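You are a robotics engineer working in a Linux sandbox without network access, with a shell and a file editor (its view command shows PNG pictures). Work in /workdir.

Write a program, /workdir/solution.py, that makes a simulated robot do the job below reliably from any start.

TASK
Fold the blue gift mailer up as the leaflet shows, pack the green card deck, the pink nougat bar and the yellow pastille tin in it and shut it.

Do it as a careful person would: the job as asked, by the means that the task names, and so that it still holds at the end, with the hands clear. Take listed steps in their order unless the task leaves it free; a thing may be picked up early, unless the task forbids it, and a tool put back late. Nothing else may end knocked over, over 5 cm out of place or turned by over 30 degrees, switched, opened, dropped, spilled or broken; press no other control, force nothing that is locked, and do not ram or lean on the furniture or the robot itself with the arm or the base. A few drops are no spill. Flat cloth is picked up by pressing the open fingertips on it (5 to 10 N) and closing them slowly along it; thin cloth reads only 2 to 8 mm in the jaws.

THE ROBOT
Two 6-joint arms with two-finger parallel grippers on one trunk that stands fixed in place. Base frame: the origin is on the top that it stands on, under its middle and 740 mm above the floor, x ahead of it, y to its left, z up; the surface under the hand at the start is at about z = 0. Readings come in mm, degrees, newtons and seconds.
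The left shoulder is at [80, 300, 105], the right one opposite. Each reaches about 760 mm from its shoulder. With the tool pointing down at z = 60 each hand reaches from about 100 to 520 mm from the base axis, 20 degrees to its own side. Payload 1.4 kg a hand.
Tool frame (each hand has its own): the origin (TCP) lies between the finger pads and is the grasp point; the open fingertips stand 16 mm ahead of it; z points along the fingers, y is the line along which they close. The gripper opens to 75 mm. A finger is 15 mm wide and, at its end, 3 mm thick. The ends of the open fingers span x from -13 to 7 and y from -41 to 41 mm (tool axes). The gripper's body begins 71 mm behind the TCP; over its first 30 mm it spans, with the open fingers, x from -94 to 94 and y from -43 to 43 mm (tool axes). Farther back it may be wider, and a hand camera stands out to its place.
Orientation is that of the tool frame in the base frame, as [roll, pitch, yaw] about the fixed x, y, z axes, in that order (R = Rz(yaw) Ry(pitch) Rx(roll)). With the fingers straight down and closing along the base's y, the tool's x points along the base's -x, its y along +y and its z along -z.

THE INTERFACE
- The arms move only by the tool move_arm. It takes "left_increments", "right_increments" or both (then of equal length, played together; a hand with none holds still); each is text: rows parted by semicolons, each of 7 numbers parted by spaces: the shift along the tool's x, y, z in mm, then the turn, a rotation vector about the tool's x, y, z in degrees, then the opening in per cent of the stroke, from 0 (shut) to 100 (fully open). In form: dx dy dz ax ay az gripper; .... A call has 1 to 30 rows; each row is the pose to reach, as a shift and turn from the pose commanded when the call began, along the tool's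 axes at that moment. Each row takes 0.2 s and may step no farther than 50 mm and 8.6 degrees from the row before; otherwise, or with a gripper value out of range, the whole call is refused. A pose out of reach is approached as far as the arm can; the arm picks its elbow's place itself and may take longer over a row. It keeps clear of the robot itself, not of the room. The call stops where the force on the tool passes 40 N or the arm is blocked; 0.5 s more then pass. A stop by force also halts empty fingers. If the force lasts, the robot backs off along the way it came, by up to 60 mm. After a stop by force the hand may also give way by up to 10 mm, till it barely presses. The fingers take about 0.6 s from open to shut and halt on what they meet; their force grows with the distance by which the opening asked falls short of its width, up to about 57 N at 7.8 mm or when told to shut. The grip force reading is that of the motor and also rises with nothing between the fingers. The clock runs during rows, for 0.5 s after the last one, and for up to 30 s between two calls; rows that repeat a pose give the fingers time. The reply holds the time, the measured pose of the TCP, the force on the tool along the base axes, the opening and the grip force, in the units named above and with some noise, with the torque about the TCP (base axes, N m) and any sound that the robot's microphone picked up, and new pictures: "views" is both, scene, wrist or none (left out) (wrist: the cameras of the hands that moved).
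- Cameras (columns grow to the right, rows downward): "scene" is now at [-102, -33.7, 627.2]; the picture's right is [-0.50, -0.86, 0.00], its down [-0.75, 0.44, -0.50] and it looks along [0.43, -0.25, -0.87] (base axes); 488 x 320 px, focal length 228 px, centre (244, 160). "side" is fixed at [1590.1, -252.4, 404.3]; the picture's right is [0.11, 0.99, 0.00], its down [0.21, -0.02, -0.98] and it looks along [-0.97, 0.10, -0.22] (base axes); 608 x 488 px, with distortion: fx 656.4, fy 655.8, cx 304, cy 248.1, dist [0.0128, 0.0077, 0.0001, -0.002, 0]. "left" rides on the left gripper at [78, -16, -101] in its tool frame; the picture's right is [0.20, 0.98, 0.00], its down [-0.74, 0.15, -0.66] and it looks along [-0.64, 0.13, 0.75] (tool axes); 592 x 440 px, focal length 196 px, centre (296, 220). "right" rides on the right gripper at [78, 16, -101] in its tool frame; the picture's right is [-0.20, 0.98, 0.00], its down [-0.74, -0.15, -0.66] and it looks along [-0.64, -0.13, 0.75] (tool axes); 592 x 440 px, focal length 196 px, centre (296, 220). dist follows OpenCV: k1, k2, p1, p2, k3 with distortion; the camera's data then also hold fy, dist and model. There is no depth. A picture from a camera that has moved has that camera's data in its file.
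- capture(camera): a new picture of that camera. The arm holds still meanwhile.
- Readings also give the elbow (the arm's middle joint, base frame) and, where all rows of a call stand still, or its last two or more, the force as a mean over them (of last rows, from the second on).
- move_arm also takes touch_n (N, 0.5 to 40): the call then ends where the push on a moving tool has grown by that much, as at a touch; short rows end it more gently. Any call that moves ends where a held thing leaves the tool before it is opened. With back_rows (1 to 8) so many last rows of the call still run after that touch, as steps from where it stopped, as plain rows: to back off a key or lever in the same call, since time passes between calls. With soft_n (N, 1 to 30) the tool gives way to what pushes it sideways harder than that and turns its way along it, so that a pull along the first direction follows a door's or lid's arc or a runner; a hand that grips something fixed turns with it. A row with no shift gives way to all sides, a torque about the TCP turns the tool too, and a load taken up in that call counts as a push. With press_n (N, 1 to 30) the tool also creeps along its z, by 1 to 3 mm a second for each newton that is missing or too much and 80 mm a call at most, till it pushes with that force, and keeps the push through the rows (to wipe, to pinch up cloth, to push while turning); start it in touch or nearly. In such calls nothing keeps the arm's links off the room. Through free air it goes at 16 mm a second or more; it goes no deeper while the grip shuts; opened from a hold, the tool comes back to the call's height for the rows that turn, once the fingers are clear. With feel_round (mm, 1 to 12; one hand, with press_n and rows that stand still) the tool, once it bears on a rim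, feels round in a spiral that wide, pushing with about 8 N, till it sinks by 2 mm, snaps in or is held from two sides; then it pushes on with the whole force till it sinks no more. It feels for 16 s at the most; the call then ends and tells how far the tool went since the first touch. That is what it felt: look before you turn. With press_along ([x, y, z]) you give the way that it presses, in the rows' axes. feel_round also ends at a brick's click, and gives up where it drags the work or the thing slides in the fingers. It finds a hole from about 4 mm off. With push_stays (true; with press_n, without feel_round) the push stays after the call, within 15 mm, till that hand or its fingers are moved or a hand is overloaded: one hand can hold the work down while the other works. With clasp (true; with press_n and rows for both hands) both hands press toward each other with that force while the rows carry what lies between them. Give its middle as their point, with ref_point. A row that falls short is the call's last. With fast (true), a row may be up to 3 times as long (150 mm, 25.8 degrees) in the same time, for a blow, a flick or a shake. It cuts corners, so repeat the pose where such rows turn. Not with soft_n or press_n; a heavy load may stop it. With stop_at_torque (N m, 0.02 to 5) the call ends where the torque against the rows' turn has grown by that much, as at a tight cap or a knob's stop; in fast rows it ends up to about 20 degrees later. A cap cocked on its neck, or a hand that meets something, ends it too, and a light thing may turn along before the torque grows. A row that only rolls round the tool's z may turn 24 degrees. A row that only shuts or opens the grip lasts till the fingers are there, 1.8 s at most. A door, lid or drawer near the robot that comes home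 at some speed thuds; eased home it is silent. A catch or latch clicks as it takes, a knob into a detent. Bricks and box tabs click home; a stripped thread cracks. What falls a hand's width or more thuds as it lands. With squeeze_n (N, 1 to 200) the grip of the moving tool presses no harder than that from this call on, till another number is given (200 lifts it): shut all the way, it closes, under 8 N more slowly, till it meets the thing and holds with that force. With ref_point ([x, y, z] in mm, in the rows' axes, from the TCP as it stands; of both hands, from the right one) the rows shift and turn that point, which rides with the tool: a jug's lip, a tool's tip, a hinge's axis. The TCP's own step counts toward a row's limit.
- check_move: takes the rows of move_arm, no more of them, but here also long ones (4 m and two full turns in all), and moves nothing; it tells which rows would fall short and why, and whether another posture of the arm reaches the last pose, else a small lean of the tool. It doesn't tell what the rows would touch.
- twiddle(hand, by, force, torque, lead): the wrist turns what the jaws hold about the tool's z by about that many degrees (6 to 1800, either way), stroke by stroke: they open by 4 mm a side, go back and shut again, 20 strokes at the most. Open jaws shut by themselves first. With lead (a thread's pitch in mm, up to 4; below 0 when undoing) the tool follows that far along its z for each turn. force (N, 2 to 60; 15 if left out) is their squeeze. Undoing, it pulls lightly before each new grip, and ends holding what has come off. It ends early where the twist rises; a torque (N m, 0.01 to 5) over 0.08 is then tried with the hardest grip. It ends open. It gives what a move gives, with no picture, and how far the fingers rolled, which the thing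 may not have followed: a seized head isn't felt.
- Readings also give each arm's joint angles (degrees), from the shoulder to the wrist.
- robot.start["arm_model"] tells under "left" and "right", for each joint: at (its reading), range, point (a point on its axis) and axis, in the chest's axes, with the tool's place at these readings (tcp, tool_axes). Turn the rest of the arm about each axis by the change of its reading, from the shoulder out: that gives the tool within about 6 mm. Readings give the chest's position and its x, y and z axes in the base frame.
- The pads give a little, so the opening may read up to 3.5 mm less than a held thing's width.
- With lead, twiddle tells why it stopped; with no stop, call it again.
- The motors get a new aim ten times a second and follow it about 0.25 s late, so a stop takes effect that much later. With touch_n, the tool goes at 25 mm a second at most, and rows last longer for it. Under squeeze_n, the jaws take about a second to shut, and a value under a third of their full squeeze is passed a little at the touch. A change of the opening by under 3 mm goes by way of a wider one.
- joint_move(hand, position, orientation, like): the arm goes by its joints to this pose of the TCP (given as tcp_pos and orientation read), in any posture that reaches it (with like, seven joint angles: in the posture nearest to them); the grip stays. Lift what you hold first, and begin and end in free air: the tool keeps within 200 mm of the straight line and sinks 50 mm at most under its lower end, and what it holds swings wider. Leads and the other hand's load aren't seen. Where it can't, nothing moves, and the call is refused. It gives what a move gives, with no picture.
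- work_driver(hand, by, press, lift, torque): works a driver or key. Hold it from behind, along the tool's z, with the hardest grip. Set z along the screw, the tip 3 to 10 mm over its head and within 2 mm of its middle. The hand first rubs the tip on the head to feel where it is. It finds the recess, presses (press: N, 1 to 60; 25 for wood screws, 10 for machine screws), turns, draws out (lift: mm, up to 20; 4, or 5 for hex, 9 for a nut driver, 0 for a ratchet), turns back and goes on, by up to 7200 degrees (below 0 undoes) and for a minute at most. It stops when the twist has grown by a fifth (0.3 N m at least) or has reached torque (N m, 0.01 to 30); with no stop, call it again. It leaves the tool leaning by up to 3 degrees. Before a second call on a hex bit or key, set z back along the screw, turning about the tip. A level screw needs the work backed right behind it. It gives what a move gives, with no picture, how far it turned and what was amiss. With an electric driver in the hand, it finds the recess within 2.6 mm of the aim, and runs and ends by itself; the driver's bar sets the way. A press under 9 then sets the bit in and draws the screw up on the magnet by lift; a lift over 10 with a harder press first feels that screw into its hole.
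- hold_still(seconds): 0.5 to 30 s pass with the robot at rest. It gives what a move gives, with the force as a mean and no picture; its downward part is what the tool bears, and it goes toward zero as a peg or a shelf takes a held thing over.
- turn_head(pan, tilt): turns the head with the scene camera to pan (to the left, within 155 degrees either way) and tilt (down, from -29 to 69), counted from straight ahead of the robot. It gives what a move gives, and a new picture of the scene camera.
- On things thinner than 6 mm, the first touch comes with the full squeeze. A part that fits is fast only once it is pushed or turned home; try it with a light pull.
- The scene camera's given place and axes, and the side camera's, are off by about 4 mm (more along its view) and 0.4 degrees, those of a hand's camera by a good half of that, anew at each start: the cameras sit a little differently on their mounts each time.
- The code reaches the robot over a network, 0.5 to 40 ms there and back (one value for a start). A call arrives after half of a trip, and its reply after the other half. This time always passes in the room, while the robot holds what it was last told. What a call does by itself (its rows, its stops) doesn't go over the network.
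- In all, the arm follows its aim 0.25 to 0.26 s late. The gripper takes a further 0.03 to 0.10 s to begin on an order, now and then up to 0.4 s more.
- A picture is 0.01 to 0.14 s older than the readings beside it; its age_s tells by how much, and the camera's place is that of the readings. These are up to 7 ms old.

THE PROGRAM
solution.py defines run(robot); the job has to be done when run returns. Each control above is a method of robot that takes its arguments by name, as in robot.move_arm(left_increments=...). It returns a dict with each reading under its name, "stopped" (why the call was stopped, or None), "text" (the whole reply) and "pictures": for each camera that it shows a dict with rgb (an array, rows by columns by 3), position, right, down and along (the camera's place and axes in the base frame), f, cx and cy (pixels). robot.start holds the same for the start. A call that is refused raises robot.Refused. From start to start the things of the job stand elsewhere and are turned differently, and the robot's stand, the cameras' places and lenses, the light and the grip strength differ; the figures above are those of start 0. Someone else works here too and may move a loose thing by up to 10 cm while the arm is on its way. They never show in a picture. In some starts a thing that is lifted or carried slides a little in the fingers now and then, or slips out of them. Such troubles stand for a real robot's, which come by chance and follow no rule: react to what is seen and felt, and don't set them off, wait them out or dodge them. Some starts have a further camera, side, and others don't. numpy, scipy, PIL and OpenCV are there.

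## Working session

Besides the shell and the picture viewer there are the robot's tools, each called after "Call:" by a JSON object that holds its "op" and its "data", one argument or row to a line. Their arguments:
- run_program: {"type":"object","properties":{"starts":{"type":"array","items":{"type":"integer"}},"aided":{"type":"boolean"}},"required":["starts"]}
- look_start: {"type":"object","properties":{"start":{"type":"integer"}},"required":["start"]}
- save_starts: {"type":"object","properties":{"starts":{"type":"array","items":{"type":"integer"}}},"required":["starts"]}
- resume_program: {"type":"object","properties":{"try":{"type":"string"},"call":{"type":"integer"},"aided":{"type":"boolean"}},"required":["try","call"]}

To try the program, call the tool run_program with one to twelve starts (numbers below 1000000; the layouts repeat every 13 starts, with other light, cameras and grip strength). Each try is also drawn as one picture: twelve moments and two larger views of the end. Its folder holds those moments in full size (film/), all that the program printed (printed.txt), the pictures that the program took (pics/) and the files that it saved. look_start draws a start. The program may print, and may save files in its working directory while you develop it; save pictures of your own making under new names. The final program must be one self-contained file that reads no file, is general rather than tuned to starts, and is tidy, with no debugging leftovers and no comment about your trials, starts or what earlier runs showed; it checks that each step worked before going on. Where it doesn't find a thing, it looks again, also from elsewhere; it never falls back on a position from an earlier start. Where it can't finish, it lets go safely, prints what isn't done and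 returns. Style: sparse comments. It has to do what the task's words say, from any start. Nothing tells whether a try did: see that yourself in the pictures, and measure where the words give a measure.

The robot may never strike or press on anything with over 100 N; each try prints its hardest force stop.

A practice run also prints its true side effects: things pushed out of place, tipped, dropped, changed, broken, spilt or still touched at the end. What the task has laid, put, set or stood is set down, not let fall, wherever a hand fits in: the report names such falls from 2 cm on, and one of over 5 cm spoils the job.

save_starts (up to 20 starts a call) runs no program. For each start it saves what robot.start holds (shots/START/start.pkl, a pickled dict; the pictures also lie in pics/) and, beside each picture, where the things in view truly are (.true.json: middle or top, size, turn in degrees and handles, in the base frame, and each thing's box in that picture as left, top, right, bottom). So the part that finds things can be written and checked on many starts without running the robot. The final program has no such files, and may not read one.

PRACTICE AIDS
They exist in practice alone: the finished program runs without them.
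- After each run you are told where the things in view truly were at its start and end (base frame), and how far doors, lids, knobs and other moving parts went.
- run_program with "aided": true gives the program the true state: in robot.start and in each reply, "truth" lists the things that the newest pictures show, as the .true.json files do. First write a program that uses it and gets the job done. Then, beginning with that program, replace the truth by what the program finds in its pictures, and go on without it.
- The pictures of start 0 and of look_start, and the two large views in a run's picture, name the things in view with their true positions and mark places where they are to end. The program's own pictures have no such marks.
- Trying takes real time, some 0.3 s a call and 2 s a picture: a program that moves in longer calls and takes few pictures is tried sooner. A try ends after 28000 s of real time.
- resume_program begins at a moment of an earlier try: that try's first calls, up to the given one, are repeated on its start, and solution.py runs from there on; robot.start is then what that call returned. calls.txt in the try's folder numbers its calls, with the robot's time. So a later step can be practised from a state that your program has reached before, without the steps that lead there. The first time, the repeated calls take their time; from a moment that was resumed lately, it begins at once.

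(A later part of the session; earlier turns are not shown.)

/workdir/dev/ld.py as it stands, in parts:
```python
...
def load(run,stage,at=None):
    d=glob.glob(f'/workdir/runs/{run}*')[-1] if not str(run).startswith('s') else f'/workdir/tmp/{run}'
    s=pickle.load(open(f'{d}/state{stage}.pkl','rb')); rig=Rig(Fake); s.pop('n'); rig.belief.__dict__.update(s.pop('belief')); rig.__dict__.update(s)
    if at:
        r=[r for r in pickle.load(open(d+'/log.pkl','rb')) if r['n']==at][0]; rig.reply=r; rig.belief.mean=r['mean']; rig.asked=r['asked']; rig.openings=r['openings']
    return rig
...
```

```bash
cd /workdir && cat src/e_fold.py
```

```text
# ---------------------------------------------------------------- the front wall

PINS = [tool((x, 38, CARD + 3), azimuth, lean, spin) for x, lean in ((-15, 30), (-35, 20), (-35, 40))
        for spin in (90, 135, 45) for azimuth in (0, -25)]
WALKS = list(itertools.product(HANDS, (42, 62, -42)))
WALK_OPENING = 44
WORK_AREA = [(120, -150), (170, -255), (290, -255), (310, 0), (280, 305), (150, 305), (120, 200)]


def on_front(finger, angle, under, yaw, roll, lean):
    """A right hand with one finger against the front wall, its tip reaching that far under the wall's edge."""
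    pose = turn(yaw * Z) @ turn(roll * Y) @ tool((0, 0, 0), 90, lean)
    radius, under = (73, under) if angle + lean < 90 else (73 - under, 0)
    point = apply(fold({"front": angle})["front"], (23 * finger, -54 - radius, 0))
    return shift(*point) @ pose @ shift(-5, -finger * (WALK_OPENING / 2 + 1), under)


# Poses and pushes by which the fingertips lift the wall's edge by friction, in turns, and then fold the wall.
LANDING = shift(y=-4, z=0.5) @ on_front(-1, 0, 0, -4, -2, 0)
WALK = [(on_front(*pace), 7) for pace in (
    (-1, 0, 0.5, -4, -2, 0), (-1, 1.2, 0, -4, -2, 0), (-1, 3, 0, -4, 3.5, 0), (1, 3, 2.8, 4, 3.5, 0),
    (1, 6, 2.8, 4, -4.5, 3), (-1, 6, 6.3, -4, -4.5, 5), (-1, 13, 6.3, -4, 9, 8), (1, 13, 13, 6, 9, 10),
    (1, 26, 12, 10, 4, 10))]
ARC = [(on_front(1, angle, 12, np.interp(angle, (26, 90), (10, 0)), 0, np.interp(angle, (80, 120), (10, 3))),
        np.interp(angle, (26, 70), (5.5, 1.5))) for angle in np.linspace(36, 139, 11)]


def walk_ease(rig, box, hand, offset):
    """The best way for the other hand to pin the base while this one folds the front wall, with its ease."""
    poses = [box @ mirrored(hand, shift(offset) @ pose) for pose, _ in ARC[::-2] + [(shift(z=25) @ LANDING, 0)] + WALK]
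    ease = rig.ease(hand, poses, rig.room(hand, WALK_OPENING, rig.fixtures, REST, floor=-20))
    if ease < 0:
        return ease - 20, None
    wall = [slab(fold({"front": 137}, box)["front"], PANELS["front"][3])] + rig.fixtures
    rooms = [rig.room(OTHER[hand], 0, wall, rig.belief.aim(hand, pose)[0], floor=-20) for pose in poses[:7:3]]
    room, pin = rig.best([mirrored(hand, pin) for pin in PINS], lambda pin: rig.ease(
        OTHER[hand], [shift(z=z) @ box @ pin for z in (0, 30)], lambda q: min(room(q) for room in rooms)), 20)
    return min(ease, room), pin


def best_place(rig, angles, borne, regions, cost, ease, enough):
    """The pose of the mailer, folded to these angles, that best weighs the ease of the work against a cost.

    It stands clear with the borne points on the table. Regions give the least and most x, y and yaw to start from."""
    def free(box):
        there = apply(box, shape)
        return fixture_gap(rig, there) > 10 and feet_gap(there) > 55 and inside_table(rig, apply(box, borne)).min() > 15

    def some(low, high, count, origin=np.eye(4)):
        boxes = (origin @ planar(*place) for place in rig.random.uniform(low, high, (40 * count, 3)))
        return itertools.islice(filter(free, boxes), count)

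    def worth(box):
        return min(enough, ease(box), 1.5 * fixture_gap(rig, apply(box, shape)) - 14) - cost(box)

    shape, leaders = rim_points(angles), []
    places = [box for region in regions for box in some(*region, 300 // len(regions))]
    for reach in np.outer((1, 0.6, 0.4, 0.2, 0), (30, 30, 10)):
        for box in sorted(places, key=cost):
            if leaders and leaders[0][0] >= enough - cost(box):
                break
            leaders = sorted([*leaders, (worth(box), box)], key=lambda pair: -pair[0])[:5]
        places = [box for _, leader in leaders for box in some(-reach, reach, 12, leader)]
    if not leaders:
        raise Trouble("there is no room to work")
    return leaders[0][1]


def way_length(a, b):
    return norm([*(a - b)[:2, 3], 2 * turn_of(inv(a) @ b)[2]])


def front_ease(rig, box):
    return rig.best(WALKS, lambda walk: walk_ease(rig, box, *walk)[0], 18)[0]


def front_place(rig, near):
    """A pose of the blank at which the hands have room to fold its front wall."""
    def cost(box):
        return way_length(box, near) / 70 + way_length(box, rig.belief.box) / 140

    regions = [((190, -200, -120), (340, 240, -60))] * 4 + [((250, 250, -150), (330, 330, -120))]
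    return best_place(rig, {}, PANELS["back"][3], regions, cost, lambda box: front_ease(rig, box), 18)


def fold_front(rig):
    belief = rig.belief
    rig.rest()
    walks = sorted(WALKS, key=lambda walk: -body_gap(
        belief.aim(walk[0], belief.box @ mirrored(walk[0], shift(walk[1]) @ LANDING))[0]))
    _, (hand, offset) = rig.best(walks, lambda walk: walk_ease(rig, belief.box, *walk)[0], 12)
    other, pin = OTHER[hand], walk_ease(rig, belief.box, hand, offset)[1]
    if pin is None:
        raise Trouble("the front wall is out of reach")

    def place(pose):
        return belief.box @ mirrored(hand, shift(offset) @ pose)

    def steps(course, speed, down=0, wait=0):
        return [Step(rig.pushing(hand, place(pose), push * belief.box[:3, 1] - down * Z), None, speed, wait)
                for pose, push in course]

    rig.travel(other, shift(z=30) @ belief.box @ pin, 0)
    check(rig, other, "scene", moved=1)
    rig.go(other, Step(shift(z=6) @ belief.box @ pin))
    rig.press(other, belief.box @ pin, CARD, 24)
    for _ in range(3):
        rig.travel(hand, place(shift(0, -5, 25) @ LANDING), WALK_OPENING)
        check(rig, hand, moved=1)
        rig.go(hand, Step(shift(z=5) @ place(LANDING), speed=60))
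        rig.touch(hand, place(LANDING), 0)
        rig.go(hand, *steps(WALK[:1], 60, 9), *steps(WALK[:2], 10), *steps(WALK[2:], 60, wait=0.2))
        if gauge(rig, "front", (0, 40), hand) > 16:
            break
        rig.go(hand, Step(place(shift(0, -10, 25) @ LANDING)))
    else:
        raise Trouble("no finger got under the front wall")
    rig.go(hand, *steps(ARC, 60), Step(wait=4), *steps(ARC[:2:-1], 100), Step(place(shift(0, -12, 18) @ ARC[3][0])))
    rig.go(other, Step(shift(z=30) @ belief.box @ pin))
    gauge(rig, "front", (0, 100), hand, other)
    rig.rest()


def raise_front(rig):
    later = lid_place(rig)
    place = front_place(rig, later)
    lifter = np.vstack(hand_shapes("left", 0)[:5])
    rig.work_areas = [WORK_AREA, apply(place @ shift(y=-30), PANELS["front"][3]),
                      np.vstack([apply(later @ shift(x) @ LID_ENTRY, lifter) for x in (0, -40)])]
    clear_area(rig, slide_way(rig, place) + [blend(place, later, 0.5), later])
    slide(rig, place, lambda box: front_ease(rig, box))
    fold_front(rig)


# ---------------------------------------------------------------- the back wall

WING_TIP = np.array([146, 202, 0])
TILT = turn(-9 * X, WING_TIP) @ turn(10 * Y, WING_TIP)
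LID_ENTRY = mirrored("left", tool((54, 268, 5), 160, 57, -90))
FRONT_GRIPS = [tool((x, -54, 50), 180, lean, spin) for x, lean in ((55, 30), (55, 10), (45, -15), (-30, -10))
               for spin in (180, 0)]
SIDE_GRIPS = [tool((52, -54, 51), 180, lean, 180) for lean in (38, 22, 46)]
BASE_PINS = [tool((55, y, CARD), *attitude) for y, *attitude in (
    (0, 135, 20, 120), (-12, 150, 20, 135), (-12, 165, 30, 150), (0, 165, 40, 150))]
SIDE_PIN = tool((208, 25, CARD), 90, 0, 180)
BEND_PLACE = planar(218, 10, -88)
FINGER_EDGES = np.array([(x, side * thick, z) for a, b in zip(FINGER, FINGER[1:4])
                         for z, low, thick in np.linspace(a, b, 12) for x in (low, 5) for side in (1, -1)])


def on_wall(hand, box, front, grip):
    return box @ turn((90 - front) * X, PANELS["front"][1]) @ mirrored(hand, grip)


def grip_ease(rig, hand, boxes, front, grips=FRONT_GRIPS):
    """A hand's best grip on the front wall for taking the mailer through these poses, with its ease."""
    room = rig.room(hand, 30, rig.fixtures, REST, floor=-15)
    boxes = [*boxes, shift(z=40) @ boxes[0]]
    return rig.best(grips, lambda grip: rig.ease(hand, [on_wall(hand, box, front, grip) for box in boxes], room), 20)


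def grips_card(rig, hand):
    return rig.openings[hand] == 0 and 0.8 < rig.width(hand) < 6


def holds_front(rig, hand):
    return grips_card(rig, hand) and hand in rig.grasps and hand not in rig.loads


def take_front(rig, hand, boxes, grips):
    """Grips the front wall so that the hand can take the mailer through these poses."""
    if holds_front(rig, hand):
        if any(np.allclose(grip, rig.grasps[hand]) for grip in grips):
            return holding(rig, hand)
        let_go(rig, hand)
    belief = rig.belief
    grip = rig.grasps[hand] = grip_ease(rig, hand, [belief.box, *boxes], belief.angles["front"], grips)[1]

    def over(height):
        return shift(z=height) @ on_wall(hand, belief.box, belief.angles["front"], grip)

    for _ in range(4):
        box = belief.box
        rig.travel(hand, over(40), 34)
        check(rig, hand, moved=2)
        if norm((belief.box - box)[:3, 3]) < 12:
            break
    rig.go(hand, Step(over(38)), Step(over(0), speed=80), Step(opening=0, wait=0.6), squeeze_n=40)
    if not grips_card(rig, hand):
        raise Trouble(f"the {hand} hand missed the front wall")
    return holding(rig, hand)


def holding(rig, hand):
    """For a hand that grips the front wall, a function that gives its step to a pose of the mailer and a wall angle."""
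    grip = inv(rig.belief.panels()["front"]) @ rig.goal(hand)
    return lambda box, front=rig.belief.angles["front"]: Step(fold({"front": front}, box)["front"] @ grip, speed=80)


def let_go(rig, hand):
    rig.grasps.pop(hand, None)
    rig.go(hand, Step(opening=34, wait=0.4), Step(shift(z=45) @ rig.goal(hand)))


def against(flaps, angles, spot, attitude):
    """The shut right hand against the outer face of flaps that lie in one plane, its tip at a spot of the blank."""
    panel = fold(angles)[flaps[0]]
    pose = shift(*apply(panel, (*spot, 0))) @ attitude
    points = apply(inv(panel) @ pose, FINGER_EDGES)
    over = np.any([(abs(points - middle[:3, 3]) < half + 2)[:, :2].all(1)
                   for name, middle, half in STRIPS if name in flaps], 0)
    return shift(*-points[over, 2].max() * panel[:3, 2]) @ pose


def flattest(rig, poses):
    """The first of these poses that the left hand takes with ease."""
    room = rig.room("left", 0, rig.fixtures, REST, floor=-16)
    return rig.best(poses, lambda pose: rig.ease("left", [pose], room), 16)[1]


def behind_corner(rig, box, back):
    """The left hand bearing the lid's corner with the back wall at this angle. It slips outwards as it lifts."""
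    slant, skew, lid, x = (np.interp(back, (0, 25, 90), values) for values in (
        (-20, 8, 22), (33, 14, 8), (0, 11, 12), (52, 53, 61)))
    return flattest(rig, (box @ mirrored("left", against(
        ("lid", "tuck"), {"back": back, "lid": lid}, (x, 264 + back / 6),
        turn((back + lid) * X) @ tool((0, 0, 0), 180 + slant + more / 3, 90 - skew - more, -90)))
                          for more in range(0, 36 - int(skew), 2)))


def behind_wing(rig, box, back):
    """The left hand bearing the lid close to the back wall, turned as far behind the wing as the arm allows."""
    skew = np.interp(back, (10, 20, 35, 60, 85, 110, 140), (42, 33, 15, 0, -8, -18, -28))
    lid = fold({"back": back, "lid": rig.belief.angles["lid"]})["lid"]
    poses = (tool((72, 146 + back / 10, -1), 218 + more / 2, 90 - skew - more, -15) for more in range(0, 30, 3))
    return flattest(rig, (box @ mirrored("left", lid @ pose @ shift(-5)) for pose in poses))


def pin_ease(rig, box):
    """The best way for the right hand to pin the base while the left one raises the lid, with its ease."""
    room = rig.room("right", 0, rig.fixtures, rig.belief.aim("left", behind_corner(rig, box, 90))[0], floor=-30)
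    return rig.best(BASE_PINS, lambda pin: rig.ease("right", [box @ pin, shift(z=30) @ box @ pin], room), 20)


def lid_place(rig):
    """A pose of the blank at which the left hand can get under the lid and raise it."""
    course = [shift(-40, 0, 20) @ LID_ENTRY, LID_ENTRY]
    sweep = np.vstack([apply(fold({"back": back})["lid"], PANELS["right wing"][3]) for back in range(0, 61, 10)])
    room = rig.room("left", 0, rig.fixtures, REST, floor=-30)

    def ease(box):
        least = min(norm(apply(box, [-115, -62, 0]) - FEET[1]) - 70, fixture_gap(rig, apply(box, sweep)) - 12,
                    rig.ease("left", [box @ pose for pose in course], room))
        if least < 0:
            return least
        return min(least, grip_ease(rig, "right", [box, box @ TILT], 76)[0], pin_ease(rig, box)[0],
                   rig.ease("left", [behind_corner(rig, box, back) for back in (25, 88)], room) + 4)

    return best_place(rig, {"front": 76}, np.vstack([PANELS["base"][3], WING_TIP]), [((190, 0, -105), (270, 260, -70))],
                      lambda box: way_length(box, BEND_PLACE) / 50, ease, 18)


def hand_over(rig, hand, way, grips):
    """Where a hand cannot reach the mailer, the other one takes it along the first part of the way."""
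    def ease(count):
        return min(grip_ease(rig, other, way[:count + 1], front)[0] if count else np.inf,
                   grip_ease(rig, hand, [way[count], way[-1]], front, grips)[0] + 14 * (count == 0))

    other, front = OTHER[hand], rig.belief.angles["front"]
    if count := rig.best(range(len(way)), ease)[1]:
        rig.travel(hand, REST)
        rig.go(other, *map(take_front(rig, other, way[1:count + 1], FRONT_GRIPS), way[1:count + 1]))
        rig.belief.expect_box(way[count], 5)
        let_go(rig, other)
        rig.travel(other, REST)


def bring(rig, hand, place, later=(), grips=FRONT_GRIPS):
    """Takes the mailer by its front wall to a place and keeps hold of it."""
    if not holds_front(rig, hand):
        hand_over(rig, hand, slide_way(rig, place)[::2], grips)
    way = slide_way(rig, place, lambda boxes: grip_ease(rig, hand, boxes, rig.belief.angles["front"], grips)[0])[2::2]
    rig.go(hand, *map(take_front(rig, hand, [*way, *later], grips), way))
    rig.belief.expect_box(place, 5)
    check(rig, "scene", hand)
    return holding(rig, hand)


def get_under_lid(rig):
    """Tilts the blank by its front wall so that the left fingertips fit under the lid."""
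    place = lid_place(rig)
    hold = bring(rig, "right", place, [place @ TILT])
    box = rig.belief.box
    rig.travel("left", box @ shift(-38, 0, 20) @ LID_ENTRY, 0)
    rig.go("right", hold(box @ TILT))
    rig.go("left", Step(box @ shift(-33) @ LID_ENTRY), Step(box @ LID_ENTRY, speed=60))
    rig.go("right", hold(box @ shift(-5)))
    let_go(rig, "right")


def pin_down(rig, pin, opening=0):
    rig.travel("right", shift(z=25) @ rig.belief.box @ pin, opening)
    rig.go("right", Step(shift(z=6) @ rig.belief.box @ pin))
    rig.press("right", rig.belief.box @ pin, CARD, 18)


def swing_back(rig, behind, most, least):
    """Bends the back wall to the most angle with the left hand and lets it spring back, to the least or more."""
    belief = rig.belief
    _, most = rig.best(range(most, most - 16, -3), lambda back: rig.ease("left", [behind(rig, belief.box, back)]), 6)
    there, home = ([Step(behind(rig, belief.box, back)) for back in np.linspace(*ends, 8)]
                   for ends in ((belief.angles["back"] + 5, most), (most, least - 7)))
    rig.go("left", *there, Step(wait=4), *home)
    rig.go("right", Step(rig.pose("right")), Step(shift(z=30) @ rig.pose("right")))
    for crease in ("lid", "left wing", "right wing"):
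        belief.expect(crease, belief.angles[crease], 8)
    gauge(rig, "back", (0, 100), "scene", *HANDS)


def lift_lid(rig):
    """Bends the back wall far enough for the lid to stand by itself."""
    belief = rig.belief
    mind_leaflet(rig)
    get_under_lid(rig)
    pin_down(rig, pin_ease(rig, belief.box)[1])
    belief.expect("back", 4, 2)
    belief.expect("lid", 2, 2)
    check(rig, "scene", *HANDS, moved=6)
    swing_back(rig, behind_corner, 94, 35)


def bend_place(rig):
    """The nearest pose of the mailer at which the left hand can fold the lid right over it."""
    belief = rig.belief
    rooms = {hand: rig.room(hand, 0, rig.fixtures, REST, floor=-30) for hand in HANDS}
    course = [inv(BEND_PLACE) @ behind_wing(rig, BEND_PLACE, back) for back in (30, 60, 110, 140)]
    drooping = rim_points({**belief.angles, "lid": 0})

    def ease(box):
        return min(rig.ease("left", [box @ pose for pose in course], rooms["left"]),
                   rig.ease("right", [box @ SIDE_PIN], rooms["right"]), fixture_gap(rig, apply(box, drooping)) / 2,
                   grip_ease(rig, "right", [belief.box, box], belief.angles["front"])[0])

    if ease(belief.box) > 10:
        return belief.box
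    regions = [((140, -30, -100), (250, 130, -65)), ((120, -25, -95), (170, 35, -80))]
    return best_place(rig, belief.angles, PANELS["right inner"][3], regions,
                      lambda box: way_length(box, belief.box) / 50, ease, 14)


def bend_back(rig):
    mind_leaflet(rig)
    belief, place = rig.belief, bend_place(rig)
    if way_length(belief.box, place) > 1:
        rig.travel("left", REST)
        bring(rig, "right", place)
        let_go(rig, "right")
    pin_down(rig, SIDE_PIN, 52)
    start = inv(belief.box) @ behind_wing(rig, belief.box, belief.angles["back"] - 12)
    rig.travel("left", flattest(rig, [belief.box @ shift(-85, -y) @ start for y in (0, 8, 16)]), 0)
    check(rig, "scene", *HANDS, moved=3)
    rig.go("left", Step(belief.box @ start))
    swing_back(rig, behind_wing, 137, 62)
```

```bash
cd /workdir && sed -n 225,357p src/c_rig.py; sed -n 270,281p src/b_see.py; sed -n 410,451p src/b_see.py
```

```text
                self.call("joint_move", hand=hand, position=tcp[:3, 3].tolist(), orientation=angles.tolist())
                self.adrift.remove(hand)

    def obstacles(self, panels=None, skip=()):
        panels = self.belief.panels() if panels is None else panels
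        return (self.fixtures + [(panels[name] @ pose, half) for name, pose, half in STRIPS if name not in skip]
                + [slab(pose, item_corners(name)) for name, pose in self.items.items() if name not in skip])

    def room(self, hand, opening, obstacles=None, other_q=None, floor=0.0, berth=1.0):
        """A function that tells how clear of everything an arm is at given joint angles."""
        other = OTHER[hand]
        other_q, their_opening = (self.asked[other], self.openings[other]) if other_q is None else (other_q, 0)
        theirs = arm_balls(other, other_q, self.belief.hand(other, other_q), their_opening)
        guard = guard_balls(other, other_q, their_opening)
        slabs = [(shift(z=floor - 500), [2000, 2000, 500])] + (self.obstacles() if obstacles is None else obstacles)
        backs, halves = inv([pose for pose, _ in slabs]), np.array([half for _, half in slabs])
        berths = [[min(berth, 2.5) if half[0] == LEAFLET_HALF[0] else 1] for half in halves]

        def clearance(q):
            tip = self.belief.hand(hand, q)
            balls = arm_balls(hand, q, tip, opening)[:-6]
            if hand in self.loads:
                load = cuboid((-0.4, 0, 0.4), (-0.35, 0.35), (0,)) * ITEMS[self.loads[hand]]
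                balls = np.vstack([balls, np.c_[apply(tip, load), np.full(len(load), 16)]])
            local = balls[:, :3] @ backs[:, :3, :3].transpose(0, 2, 1) + backs[:, None, :3, 3]
            things = (norm(np.maximum(abs(local) - halves[:, None], 0), axis=2) - balls[:, 3]) / berths
            pads = apply(tip, cuboid((-8,), (-opening / 2, opening / 2), (-16,))) - shoulder(hand) * [1, 1, 0]
            plate = norm(np.maximum(abs(pads) - FOOT_PLATE, 0), axis=1).min() - 42
            outreach = (links(hand, np.r_[0, q[1:]])[3][:3, 3] - shoulder(hand))[0]
            return min(things.min(), balls_gap(balls, theirs) / berth, self.body_room(q), plate, outreach - 50,
                       balls_gap(guard_balls(hand, q, opening)[5:], guard) - 6 - self.caution, self.wrist_gap(hand, q))
        return clearance

    def route(self, hand, end, clearance):
        """Joint angles to pass through on a clear way to the end."""
        start, berth = self.asked[hand], 14
        needs = [(q, clearance(q) - 3) for q in (start, end)]

        def free(q):
            ways = [(need, abs(q - near).max()) for near, need in needs]
            return clearance(q) > min(berth, *(max(need + way / 4, min(0, need + way)) for need, way in ways))

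        def open_way(a, b):
            shares = np.linspace(0, 1, 3 + int((abs(b - a) * [2, 2, 2, 1.3, 1, 0.7]).max() / 4))[1:-1]
            return all(free(a + share * (b - a)) for share in self.random.permutation(shares))

        if open_way(start, end):
            return [end]
        trees = [[[start]], [[end]]]
        for attempt in range(1500):
            berth = min(berth, 20 - attempt / 75)
            spread = min(1.5, 0.3 + attempt / 100) * np.array([20, 18, 18, 22, 22, 25])
            via = start + self.random.uniform() * (end - start) + self.random.normal([0, -0.7, 0, 0, 0, 0]) * spread
            via = np.clip(via, np.maximum(LOW + 4, [-70, -30, 40, -90, 0, -120]), HIGH - 4)
            if not free(via):
                continue
            joined = [next((way + [via] for way in sorted(tree, key=lambda w: norm(w[-1] - via) + 30 * len(w))[:3]
                            if open_way(way[-1], via)), None) for tree in trees]
            if all(joined):
                return joined[0][1:] + joined[1][-2::-1]
            for tree, way in zip(trees, joined):
                tree += [way] if way else []
        raise Trouble(f"the {hand} hand finds no clear way")

    def travel(self, hand, goal, opening=None):
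        """Goes through free air to a pose or to joint angles."""
        end, opening = self.reach(hand, goal), self.openings[hand] if opening is None else opening
        if abs(end - self.asked[hand]).max() < 0.01 and opening == self.openings[hand]:
            return
        way = self.route(hand, end, self.room(hand, self.width(hand) if hand in self.loads else opening, berth=3))
        self.go(hand, Step(opening=opening), *[Step(q, speed=220) for q in way])
        self.anchor(hand)

    def rest(self):
        first, second = sorted(HANDS, key=lambda hand: (self.room(hand, STROKE, [])(REST) < 10, self.asked[hand][1]))
        with contextlib.suppress(Trouble):
            self.travel(first, REST)
        self.travel(second, REST)
        self.travel(first, REST)

    def ease(self, hand, poses, clearance=None):
        """The least of the joint margins and clearances at these poses."""
        least = np.inf
        for pose in poses:
            q, margin = self.belief.aim(hand, pose)
            least = min(least, 2 * margin, clearance(q) if clearance and margin > 0 else self.body_room(q))
            if least < -10:
                break
        return least

    def best(self, options, score, enough=10):
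        """The first option that scores enough, or else the one that scores most."""
        scored = []
        for option in options:
            scored.append((score(option), option))
            if scored[-1][0] >= enough:
                break
        if not scored:
            raise Trouble("there is no room to work")
        return max(scored, key=lambda pair: pair[0])

    @staticmethod
    def give(hand, q, force, torque=(0, 0, 0), point=np.eye(4)):
        """How far the soft joints give under a force and a torque at a point of the hand."""
        here, *nudged = [links(hand, q + d)[4] @ point for d in 0.01 * np.eye(7, 6, -1)]
        work = [np.degrees((pose - here)[:3, 3] @ force) + 1000 * turn_of(pose @ inv(here)) @ torque for pose in nudged]
        return np.degrees(work) / 0.01 / STIFFNESS

    def pushing(self, hand, pose, force):
        """The pose to ask of the soft arm so that it stays at a pose while it exerts a force."""
        q = self.belief.aim(hand, pose)[0]
        return self.belief.hand(hand, q + self.give(hand, q, force))

    def touch(self, hand, pose, level):
        """Lowers the fingertips from just above a pose onto a surface at a known level. Returns the pose on it."""
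        idle, tips = self.force(hand)[2], cuboid((-5, 5), np.array([-1, 1]) * (self.width(hand) / 2 + 1.5), (0,))
        pose = shift(z=level - apply(pose, tips)[:, 2].min()) @ pose
        for depth in range(0, 21, 3):
            self.go(hand, Step(self.pushing(hand, shift(z=-depth) @ pose, -8 * Z), speed=40))
            if self.force(hand)[2] - idle > 5 and (self.pose(hand) - self.goal(hand))[2, 3] > 2:
                break
        else:
            raise Trouble(f"the {hand} hand feels nothing under it")
        q, sunk = self.joints(hand), level - (1.8 if self.width(hand) > 5 else 0.5)
        self.belief.learn(hand, lambda e: apply(self.belief.hand(hand, q, e), tips)[:, 2].min() - sunk, 0.4)
        return pose

    def press(self, hand, pose, level, force):
        """Pushes straight down on a surface with about that force."""
        pose = self.touch(hand, pose, level)
        self.go(hand, Step(self.pushing(hand, pose, -force * Z), speed=40))
        if force > 15:
            self.go(hand, Step(self.pushing(hand, pose, self.force(hand) * [0.8, 0.8, 0] - force * Z), speed=40))


CELL = 5.0
GRID = np.stack([*np.meshgrid(np.arange(-200, 800, CELL), np.arange(-750, 750, CELL), indexing="ij"),
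                 np.zeros((200, 300))], -1)


def cells(points):
    """Column and row of points in maps laid out like GRID."""
    return (np.asarray(points)[..., :2] - GRID[0, 0, :2])[..., ::-1] / CELL


# The leaflet's face in a frame under the middle of its lower edge, with y to its back.
LEAFLET_HALF = np.array([210.0, 152, 6])
LEAFLET_FACE = turn(62 * X) @ shift(y=LEAFLET_HALF[1])


def find_leaflet(view, panels):
    """Pose of the leaflet's face, known by its nine bluish drawings on cream paper, or None."""
    warmth = -view.tint / (view.colour[..., 0] + view.colour[..., 2] + 1)
    paper = (warmth > 0.02) & (warmth < 0.11) & (view.colour[..., 0] > 80)
    ink = (warmth < -0.04) > cv2.dilate(view.card(panels), np.ones((5, 5), np.uint8))
    drawings = cuboid((-134, 0, 134), (-103, -12, 73), (0,))
    between = cuboid((-198, -67, 67, 198), (-142, -55, 32, 114), (0,))
    around = np.vstack([cuboid((-222, 222), (-120, 0, 120), (0,)), cuboid((-170, 0, 170), (-164, 164), (0,))])
    place = apply(view.pose, 700 * Z) * [1, 1, 0]
    for span, step, blur in (((500, 600, 180), (16, 16, 6), 3), ((24, 24, 6), (3, 3, 1), 2)):
        xs, ys, yaws = (np.arange(p - r, p + r, d) for p, r, d in zip(place, span, step))
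        origins = cuboid(xs, ys, (0,))[:, None]

        def share(mask, spots):
            mask = cv2.GaussianBlur(np.float32(mask > view.hidden), (0, 0), blur)
            return np.array([sample(mask, view.project(origins + apply(turn(yaw * Z) @ LEAFLET_FACE, spots))).mean(1)
                             for yaw in yaws])

        scores = share(ink, drawings) * (share(paper, between) - 0.7 * share(paper, around))
        i, j = np.unravel_index(scores.argmax(), scores.shape)
        place = np.r_[origins[j, 0, :2], yaws[i]]
    return planar(*place) @ LEAFLET_FACE if scores.max() > 0.1 else None


def find_table(views, panels):
    """Map of how far each cell lies inside the table's plain grey top."""
    top = np.zeros(GRID.shape[:2], bool)
    for view in views:
        colours, seen = view.colours_at(GRID, view.colour)
        smooth = ndimage.morphological_gradient(np.log(colours.mean(2) + 5), 3) < 0.12
        grey = np.ptp(colours, axis=2) < 0.08 * colours.max(2)
        top |= ndimage.binary_opening(seen & smooth & grey, np.ones((5, 5)))
    card = sample(views[0].card(panels), views[0].project(GRID)) > 0
    labels, _ = ndimage.label(top | ndimage.binary_dilation(card, iterations=6))
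    top &= np.isin(labels, labels[card | (norm(GRID, axis=2) < 150)])
    hull = cv2.convexHull(np.argwhere(top | card)[:, ::-1].astype(np.int32))
    return CELL * ndimage.distance_transform_edt(cv2.fillConvexPoly(np.zeros(labels.shape, np.uint8), hull, 1))
```

```bash
cd /workdir && cat dev/ld.py && cat dev/relay.py && grep -v '^ *fit' runs/086_start101/out.txt | grep -n -i "stage\|trouble\|tin\|==" | head -60
```

```text
exec(open('/workdir/dev/ex.py').read())
import pickle,glob
def load(run,stage,at=None):
    d=glob.glob(f'/workdir/runs/{run}*')[-1] if not str(run).startswith('s') else f'/workdir/tmp/{run}'
    s=pickle.load(open(f'{d}/state{stage}.pkl','rb')); rig=Rig(Fake); s.pop('n'); rig.belief.__dict__.update(s.pop('belief')); rig.__dict__.update(s)
    if at:
        r=[r for r in pickle.load(open(d+'/log.pkl','rb')) if r['n']==at][0]; rig.reply=r; rig.belief.mean=r['mean']; rig.asked=r['asked']; rig.openings=r['openings']
    return rig
def views_at(run,stage,n):
    rig=load(run,stage,n); r=rig.reply; st=[{h:f(h) for h in HANDS} for f in(rig.joints,rig.width)]
    return rig,[rig.belief.mount(View(k,p,*st,r['more']['loads'])) for k,p in r['pictures'].items()]
import sys,time
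exec(open('/workdir/dev/ld.py').read())
def pick(rig,name,later_ease):
    grasps=all_grasps(name); pose=rig.items[name]
    def ease(o):
        least=min(12,handling_ease(rig,o[0],name,pose@grasps[o[1]]))
        return min(least,later_ease(o[0],grasps[o[1]]) if least>-10 else -200)
    near=sorted(HANDS,key=lambda h:norm(pose[:3,3]-shoulder(h)))
    e,(h,i)=rig.best([(h,i) for i in range(len(grasps)) for h in near],ease)
    print('  pick',name,pose[:2,3],h,i,'ease %.0f'%e,'own %.0f'%handling_ease(rig,h,name,pose@grasps[i]),flush=True); del rig.items[name]; rig.loads[h],rig.grasps[h]=name,grasps[i]; return h
def set_down(rig,h,pose,over,gap):
    print('   down',pose[:2,3],'ease %.0f'%handling_ease(rig,h,rig.loads[h],pose),flush=True); del rig.loads[h],rig.grasps[h]; return True
def slide(rig,goal,ease): print('  slide to',goal[:2,3],heading(goal[:,0])); 
def fold_front(rig): pass
for run in sys.argv[1:]:
    rig=load(run,1); print(run,rig.belief.mean[PLACE]); t=time.time(); raise_front(rig); print('  %.0fs'%(time.time()-t))
1:== 0 find the mailer
16:== done 0 call 31 t58 cpu12
17:== 1 fold the front wall up
117:== done 1 call 135 t320 cpu60
118:== 2 lift the lid
147:== done 2 call 169 t386 cpu5
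148:== 3 fold the back wall up
171:== done 3 call 197 t446 cpu7
172:== 4 fold the left ears in
199:== done 4 call 223 t506 cpu9
200:== 5 fold the right ears in
231:== done 5 call 253 t606 cpu41
232:== 6 fold the right wall
311:== done 6 call 330 t762 cpu44
312:== 7 fold the left wall
378:== done 7 call 391 t874 cpu6
379:== 8 set the mailer between the hands
387:== done 8 call 399 t910 cpu19
388:== 9 pack the green card deck
404:== done 9 call 412 t942 cpu2
405:== 10 pack the pink nougat bar
419:== done 10 call 423 t961 cpu1
420:== 11 pack the yellow pastille tin
421:> pack yellow pastille tin call 423 t961
422: > pick yellow pastille tin  call 423 t961
452:> pack yellow pastille tin call 446 t992
453: > pick yellow pastille tin  call 446 t992
482:> pack yellow pastille tin call 467 t1022
483: > pick yellow pastille tin  call 467 t1022
512:FAILED ['run:2584'] Trouble('the right hand fell short of its place')
```

```bash
cd /workdir && sed -n 1,224p src/c_rig.py
```

```text
# ---------------------------------------------------------------- moving

# A goal is a pose, reached on a straight line, or six joint angles, or None to stay.
Step = namedtuple("Step", "goal opening speed wait", defaults=(None, None, 100, 0))
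ROW = 0.2
PICTURE_AGE = 0.15
STIFFNESS = 1000 * np.array([300, 400, 440, 17, 14, 12])
REST = np.array([-25.0, -20, 112, 72, 90, 0])


def tool(tip, azimuth, lean=0.0, spin=0.0):
    """A hand whose fingers lean from straight down towards the azimuth. With no spin its camera is on top."""
    return shift(*tip) @ turn(azimuth * Z) @ turn(-lean * Y) @ turn(180 * X) @ turn(spin * Z)


def mirrored(hand, pose):
    """The left hand's counterpart of a right hand's pose in the mailer's frame."""
    return pose if hand == "right" else np.diag([-1, 1, 1, 1]) @ pose @ np.diag([1, -1, 1, 1])


FINGER_BALLS = np.array([[0, 1, -4, 4], [-4, 2, -16, 8], [-3, 3, -31, 8], [-20, 3, -31, 8], [-5, 6, -49, 11],
                         [-22, 6, -49, 11], [-39, 6, -51, 11], [-7, 10, -69, 14], [-32, 10, -69, 14],
                         [-57, 10, -70, 14], [-81, 10, -79, 14]], float)
PALM_BALLS = np.array([[x, y, -95, 20] for x in (-79, -56, -32, -9) for y in (-26, 0, 26)]
                      + [[-45, 0, z, 35] for z in (-130, -158, -186)] + [[20, 0, -132, 15], [45, 0, -132, 15]], float)


def arm_balls(hand, q, tip, opening):
    """Spheres that fill a hand and its arm; those of the fingers come first."""
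    finger = FINGER_BALLS + [0, opening / 2, 0, 0]
    balls = np.vstack([finger, finger * [1, -1, 1, 1], PALM_BALLS, [83, 16 * SIGN[hand], -127, 28]])
    chain = links(hand, q)
    arm = [apply(chain[3], [(0, 0, -WRIST), (20, 0, -35), (48, 0, 0)]),
           apply(chain[1], [(-60, 0, z) for z in range(0, 250, 50)]),
           apply(chain[0], [(0, 0, z) for z in range(0, 270, 53)])]
    return np.vstack([np.c_[apply(tip, balls[:, :3]), balls[:, 3]], np.c_[np.vstack(arm), np.full(14, 38)]])


def slab(pose, corners):
    low, high = corners.min(0), corners.max(0)
    return pose @ shift(*(low + high) / 2), (high - low) / 2


def strips(name):
    """Slabs that together cover a panel; a wing's slanted edge takes several."""
    edge = SAMPLES[OWNERS == list(PANELS).index(name)]
    bounds = np.linspace(edge[:, 0].min(), edge[:, 0].max(), 6 if "wing" in name else 2)
    return [slab(np.eye(4), edge[(edge[:, 0] > a - 2) & (edge[:, 0] < b + 2)]) for a, b in zip(bounds, bounds[1:])]


STRIPS = [(name, *strip) for name in PANELS for strip in strips(name)]
FEET = np.array([[0, 0, 0], *[shoulder(hand) * [1, 1, 0] for hand in HANDS]])
FOOT_PLATE = np.array([36, 100, 20])
BODY = [slab(shift(30) @ turn(-19.5 * Y), cuboid((-15, 15), (-15, 15), (0, 640))),
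        slab(np.eye(4), cuboid((-42, 42), (-42, 42), (0, 50))),
        *[slab(shift(*foot), cuboid((-42, 42), (-42, 42), (0, 140))) for foot in FEET[1:]]]


class Rig:
    """The robot with what it believes about itself and the things round it."""

    def __init__(self, robot):
        self.robot, self.reply, self.belief = robot, dict(robot.start), Belief()
        self.asked = {hand: self.joints(hand) for hand in HANDS}
        self.openings = {hand: self.width(hand) for hand in HANDS}
        self.adrift = set(HANDS)
        self.fixtures = list(BODY)
        self.items, self.loads, self.grasps, self.packed = {}, {}, {}, []
        self.table, self.work_areas, self.clicks, self.caution = None, [], 0, 0
        self.random = np.random.default_rng(0)

    def joints(self, hand):
        return np.delete(self.reply[hand + "_joint angles"], 2)

    def width(self, hand):
        return self.reply[hand + "_opening"]

    def force(self, hand):
        return np.array(self.reply[hand + "_contact_force"])

    def pose(self, hand):
        return self.belief.hand(hand, self.joints(hand))

    def goal(self, hand):
        return self.belief.hand(hand, self.asked[hand])

    def call(self, control, **arguments):
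        """Uses one of the robot's controls and returns the views that come with the reply."""
        reply = getattr(self.robot, control)(**arguments)
        self.reply = {**{key: self.reply[key] for key in self.robot.start}, **reply}
        self.clicks += str(reply.get("heard")).count("click")
        state = [{hand: read(hand) for hand in HANDS} for read in (self.joints, self.width)]
        return [self.belief.mount(View(name, picture, *state, self.loads))
                for name, picture in (reply.get("pictures") or {}).items() if name in PART]

    def look(self, *cameras):
        time.sleep(PICTURE_AGE)
        return [view for camera in cameras for view in self.call("capture", camera=camera)]

    def rows(self, plans):
        """Joint angles and openings, row by row; the hands take their n-th steps together."""
        rows = {hand: [(self.asked[hand], self.openings[hand])] for hand in plans}
        for steps in itertools.zip_longest(*plans.values(), fillvalue=Step()):
            courses, count = [], 1
            for hand, step in zip(plans, steps):
                course = self.course(hand, rows[hand][-1][0], step.goal)
                marks = [links(hand, course(share))[4] for share in np.linspace(0, 1, 7)]
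                for a, b in zip(marks, marks[1:]):
                    way = max(norm((b - a)[:3, 3]), min(5.8, step.speed / 20) * norm(turn_of(inv(a) @ b)))
                    count = max(count, int(np.ceil(6 * way / (step.speed * ROW))))
                courses.append(course)
            for hand, step, course in zip(plans, steps, courses):
                opening = rows[hand][-1][1]
                change = 0 if step.opening is None else step.opening - opening
                levels = max(1, abs(change) // 3.2)
                rows[hand] += [(course(i / count), opening + change * np.ceil(levels * i / count) / levels)
                               for i in range(1, count + 1)]
                rows[hand] += rows[hand][-1:] * round(max(s.wait for s in steps) / ROW)
        return rows

    def reach(self, hand, goal, gap=body_gap):
        """Joint angles for a goal. Where the arm would be cramped, the hand leans a little about its tip."""
        def slacks(lean):
            q, margin = solve(hand, asked @ turn(lean))
            return np.array([2 * margin - 2, gap(q) - self.caution, min(99, self.wrist_gap(hand, q) - 4)])

        if goal.ndim == 1:
            return goal
        asked, lean = self.belief.reading(hand, goal), np.zeros(3)
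        for _ in range(8):
            if (now := slacks(lean)).min() > -0.2:
                break
            slopes = np.array([slacks(lean + 0.1 * axis) - now for axis in (X, Y, Z)]).T[now < 0.5] / 0.1
            lean -= np.linalg.solve(slopes.T @ slopes + 0.1 * np.eye(3), slopes.T @ np.minimum(now[now < 0.5], 0))
            lean *= min(1, 9 / (norm(lean) + 1e-9))
        q, margin = solve(hand, asked @ turn(lean))
        if margin < 0:
            raise Trouble(f"the {hand} hand cannot reach its place")
        return q

    def body_room(self, q):
        return 2 * (body_gap(q) - self.caution) + 4

    def wrist_gap(self, hand, q):
        return fixture_gap(self, apply(links(hand, q)[3], [(-55, 0, 10)])) - 48

    def course(self, hand, q, goal):
        if goal is None or goal.ndim == 1:
            return lambda share: q if goal is None else q + share * (goal - q)
        start = self.belief.hand(hand, q)
        return lambda share: self.reach(hand, blend(start, goal, share))

    @staticmethod
    def paced(rows):
        """These rows by hand, with more put in where a step is longer than a row may be."""
        paced = {hand: own[:1] for hand, own in rows.items()}
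        for i in range(1, min(map(len, rows.values()))):
            tcps = [[links(hand, q)[4] @ TIP_TO_TCP for q, _ in own[i - 1:i + 1]] for hand, own in rows.items()]
            share = max(max(norm((b - a)[:3, 3]) / 49, norm(turn_of(inv(a) @ b)) / 8.4) for a, b in tcps)
            for hand, own in rows.items():
                vias = np.linspace(own[i - 1][0], own[i][0], 2 if share < 1 else 2 + int(1.3 * share))
                paced[hand] += [(q, own[i][1]) for q in vias[1:]]
        return paced

    def increments(self, hand, rows):
        back, lines = inv(links(hand, self.asked[hand])[4] @ TIP_TO_TCP), []
        for q, opening in rows:
            change = back @ links(hand, q)[4] @ TIP_TO_TCP
            row = *change[:3, 3], *turn_of(change), np.clip(100 * opening / STROKE, 0, 100)
            lines.append(" ".join(f"{value:.3f}" for value in row))
        return "; ".join(lines)

    def move(self, plans, **options):
        """Plays lists of steps by hand. Rows that fall short are asked again with a slight lean."""
        rows, shorts = self.rows(plans), 0
        while (count := min(31, *map(len, (rows := self.paced(rows)).values())) - 1) > 0:
            texts = {hand + "_increments": self.increments(hand, rows[hand][1:count + 1]) for hand in plans}
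            for hand in plans:
                self.asked[hand], self.openings[hand] = rows[hand][count]
            self.call("move_arm", **texts, **options)
            short = {key.split()[0]: int(re.search(r"\d+", text)[0])
                     for key, text in self.reply.items() if "out of reach" in key}
            for hand in plans:
                rows[hand] = rows[hand][min([count, *short.values()]):]
                self.asked[hand], self.openings[hand] = rows[hand][0]
            for hand in HANDS if self.reply["stopped"] else short:
                self.asked[hand] = self.joints(hand) - self.give(
                    hand, self.joints(hand), self.force(hand), self.reply[hand + "_wrist_torque"], TIP_TO_TCP)
                self.adrift.add(hand)
            shorts += len(short)
            if self.reply["stopped"]:
                raise Trouble(f"a move ended early: {self.reply['stopped']}")
            for hand in short:
                if shorts > 9:
                    self.caution = min(8, self.caution + 3)
                    raise Trouble(f"the {hand} hand fell short of its place")
                rows[hand] = self.roomier(hand, rows[hand], min(18, 4 * shorts), len(plans) == 1)
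            for hand in plans if short else ():
                q, opening = rows[hand][0]
                leaning = q + self.random.normal(0, [0, 0, 0, 0.1, 0.1, 0.3])
                rows[hand][:1] = [(via, opening) for via in np.linspace(self.asked[hand], leaning, 4)]

    def roomier(self, hand, rows, berth, other_is_still):
        """These rows with the hand leaning away from the robot itself where they come within the berth of it."""
        def gap(q):
            return min(body_gap(q), self.guard_gap(hand, q) if other_is_still else np.inf) - berth
        return [(self.reach(hand, self.belief.hand(hand, q), gap), opening) for q, opening in rows]

    def guard_gap(self, hand, q):
        other = OTHER[hand]
        return balls_gap(guard_balls(hand, q, self.width(hand))[5:],
                         guard_balls(other, self.asked[other], self.width(other)))

    def go(self, hand, *steps, **options):
        self.move({hand: steps}, **options)

    def anchor(self, hand):
        """Makes the robot's commanded pose known again after a stop."""
        if hand in self.adrift:
            tcp = links(hand, self.asked[hand])[4] @ TIP_TO_TCP
            angles = Rotation.from_matrix(tcp[:3, :3]).as_euler("xyz", degrees=True)
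            with contextlib.suppress(self.robot.Refused):
```

```bash
cd /workdir && sed -n 420,452p runs/086_start101/out.txt | grep -v '^ *fit' | cut -c1-260 | head -24; grep -n "tin" runs/086_start101/out.txt | cut -c1-200| head -10; python - <<'E'
import pickle
L=pickle.load(open('runs/086_start101/log.pkl','rb'))
for r in L:
    if 423<=r['n']<=446:
        o=[(k,v) for k,v in r.items() if 'out of reach' in k]
        if o and r['n'] in (425,426,430,434): print(r['n'],o, r['right_joint angles'], r['asked']['right'].round())
E
```

```text
> roll_side left False call 362 t827
 m 363 t829 l d[-2  1 -1] F[-2  2  0] o65.7 | 245 -28 2 -96 0 lt82 li10
 m 364 t831 l d[-1 -1  1] F[-1  0  4] o57.0 | 246 -28 2 -97 0 F86 lbe90 lt97 li21
 m 365 t833 l d[0 1 1] F[-1 -1  2] o34.2 | 246 -28 2 -96 0 lfe91 li54
 m 366 t834 l d[ 1 -8  2] F[-3  2  2] o24.3 | 247 -28 2 -96 0 lfe89 li67
> lock_side left call 366 t834
 m 367 t835 r d[0 0 0] F[-1 -1  1] o2.7 | 247 -28 2 -96 0 F90 lt92 li73
 > bear_on_top left call 367 t835
  m 368 t837 l d[ 0 -6  2] F[-1  3  5] o21.3 | 247 -28 2 -96 0 lt86 li80
  m 369 t838 l d[ 0 -8  3] F[ 0  0 -1] o25.8 | 247 -27 2 -96 0 li77
  m 370 t842 l d[ 1 -5  3] F[-1  4  2] o17.1 | 247 -27 2 -96 0 lt75 li95
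  m 371 t843 l d[ 1 -5  3] F[ 0 -1  0] o22.0 | 247 -27 2 -96 0 lt78 li89
  m 372 t846 l d[ 1 -4  3] F[1 0 2] o14.8 | 247 -27 2 -96 0 lt72 li101
  m 373 t847 l d[ 2 -4  3] F[-1  0  2] o18.2 | 247 -27 2 -96 0 lt77 li93
  m 374 t849 l d[ 2 -1  3] F[ 2 -1  2] o9.1 | 247 -27 2 -96 0 lt70 li110
  m 375 t850 l d[ 1 -2  3] F[-1  1  1] o14.1 | 247 -27 2 -96 0
  m 376 t851 l d[0 0 0] F[0 1 1] o14.1 | 247 -27 2 -96 0
  m 377 t852 l d[ 1 -2  2] F[-2  3  4] o14.1 | 247 -27 2 -96 0
  m 378 t853 l d[ 1 -2  5] F[-2  1 14] o14.1 | 247 -27 2 -96 0
 < bear_on_top [273.  57.  15. 174.]
 > seat_tabs left [273.  57.  15. 174.] (12,18,23) call 378 t853
  m 379 t855 l d[-1 -1  3] F[-4  4 13] o8.7 | 247 -27 2 -96 0
  m 380 t857 l d[ 0 -2  5] F[-1  0  1] o12.9 | 247 -27 2 -96 0 lt75 li104
  m 381 t861 l d[ 17 -14  13] F[-1  1 19] o8.7 | 247 -27 2 -96 0 lt78 li102
502:== 11 pack the yellow pastille tin
503:> pack yellow pastille tin call 423 t961
504: > pick yellow pastille tin  call 423 t961
536:> pack yellow pastille tin call 446 t992
537: > pick yellow pastille tin  call 446 t992
568:> pack yellow pastille tin call 467 t1022
569: > pick yellow pastille tin  call 467 t1022
426 [('right hand out of reach, approached as far as the arm can', "row 17 (row 17: the arm would meet the robot's body; short by 9.0 mm and 9.0 degrees)")] [104.3, -32.8, 0.0, 131.9, 85.3, 88.8, -84.5] [ 117.  -41.  142.   87.   89. -111.]
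430 [('right hand out of reach, approached as far as the arm can', "row 3 (row 3: the arm would meet the robot's body; short by 4.0 mm and 3.0 degrees)")] [104.2, -33.1, 0.0, 132.2, 85.3, 88.8, -85.2] [111. -13. 133.  87.  86. -88.]
434 [('right hand out of reach, approached as far as the arm can', "row 2 (row 2: the arm would meet the robot's body; short by 4.0 mm and 2.0 degrees)")] [104.2, -33.1, 0.0, 132.2, 85.3, 88.8, -85.2] [111. -12. 133.  87.  86. -87.]
```

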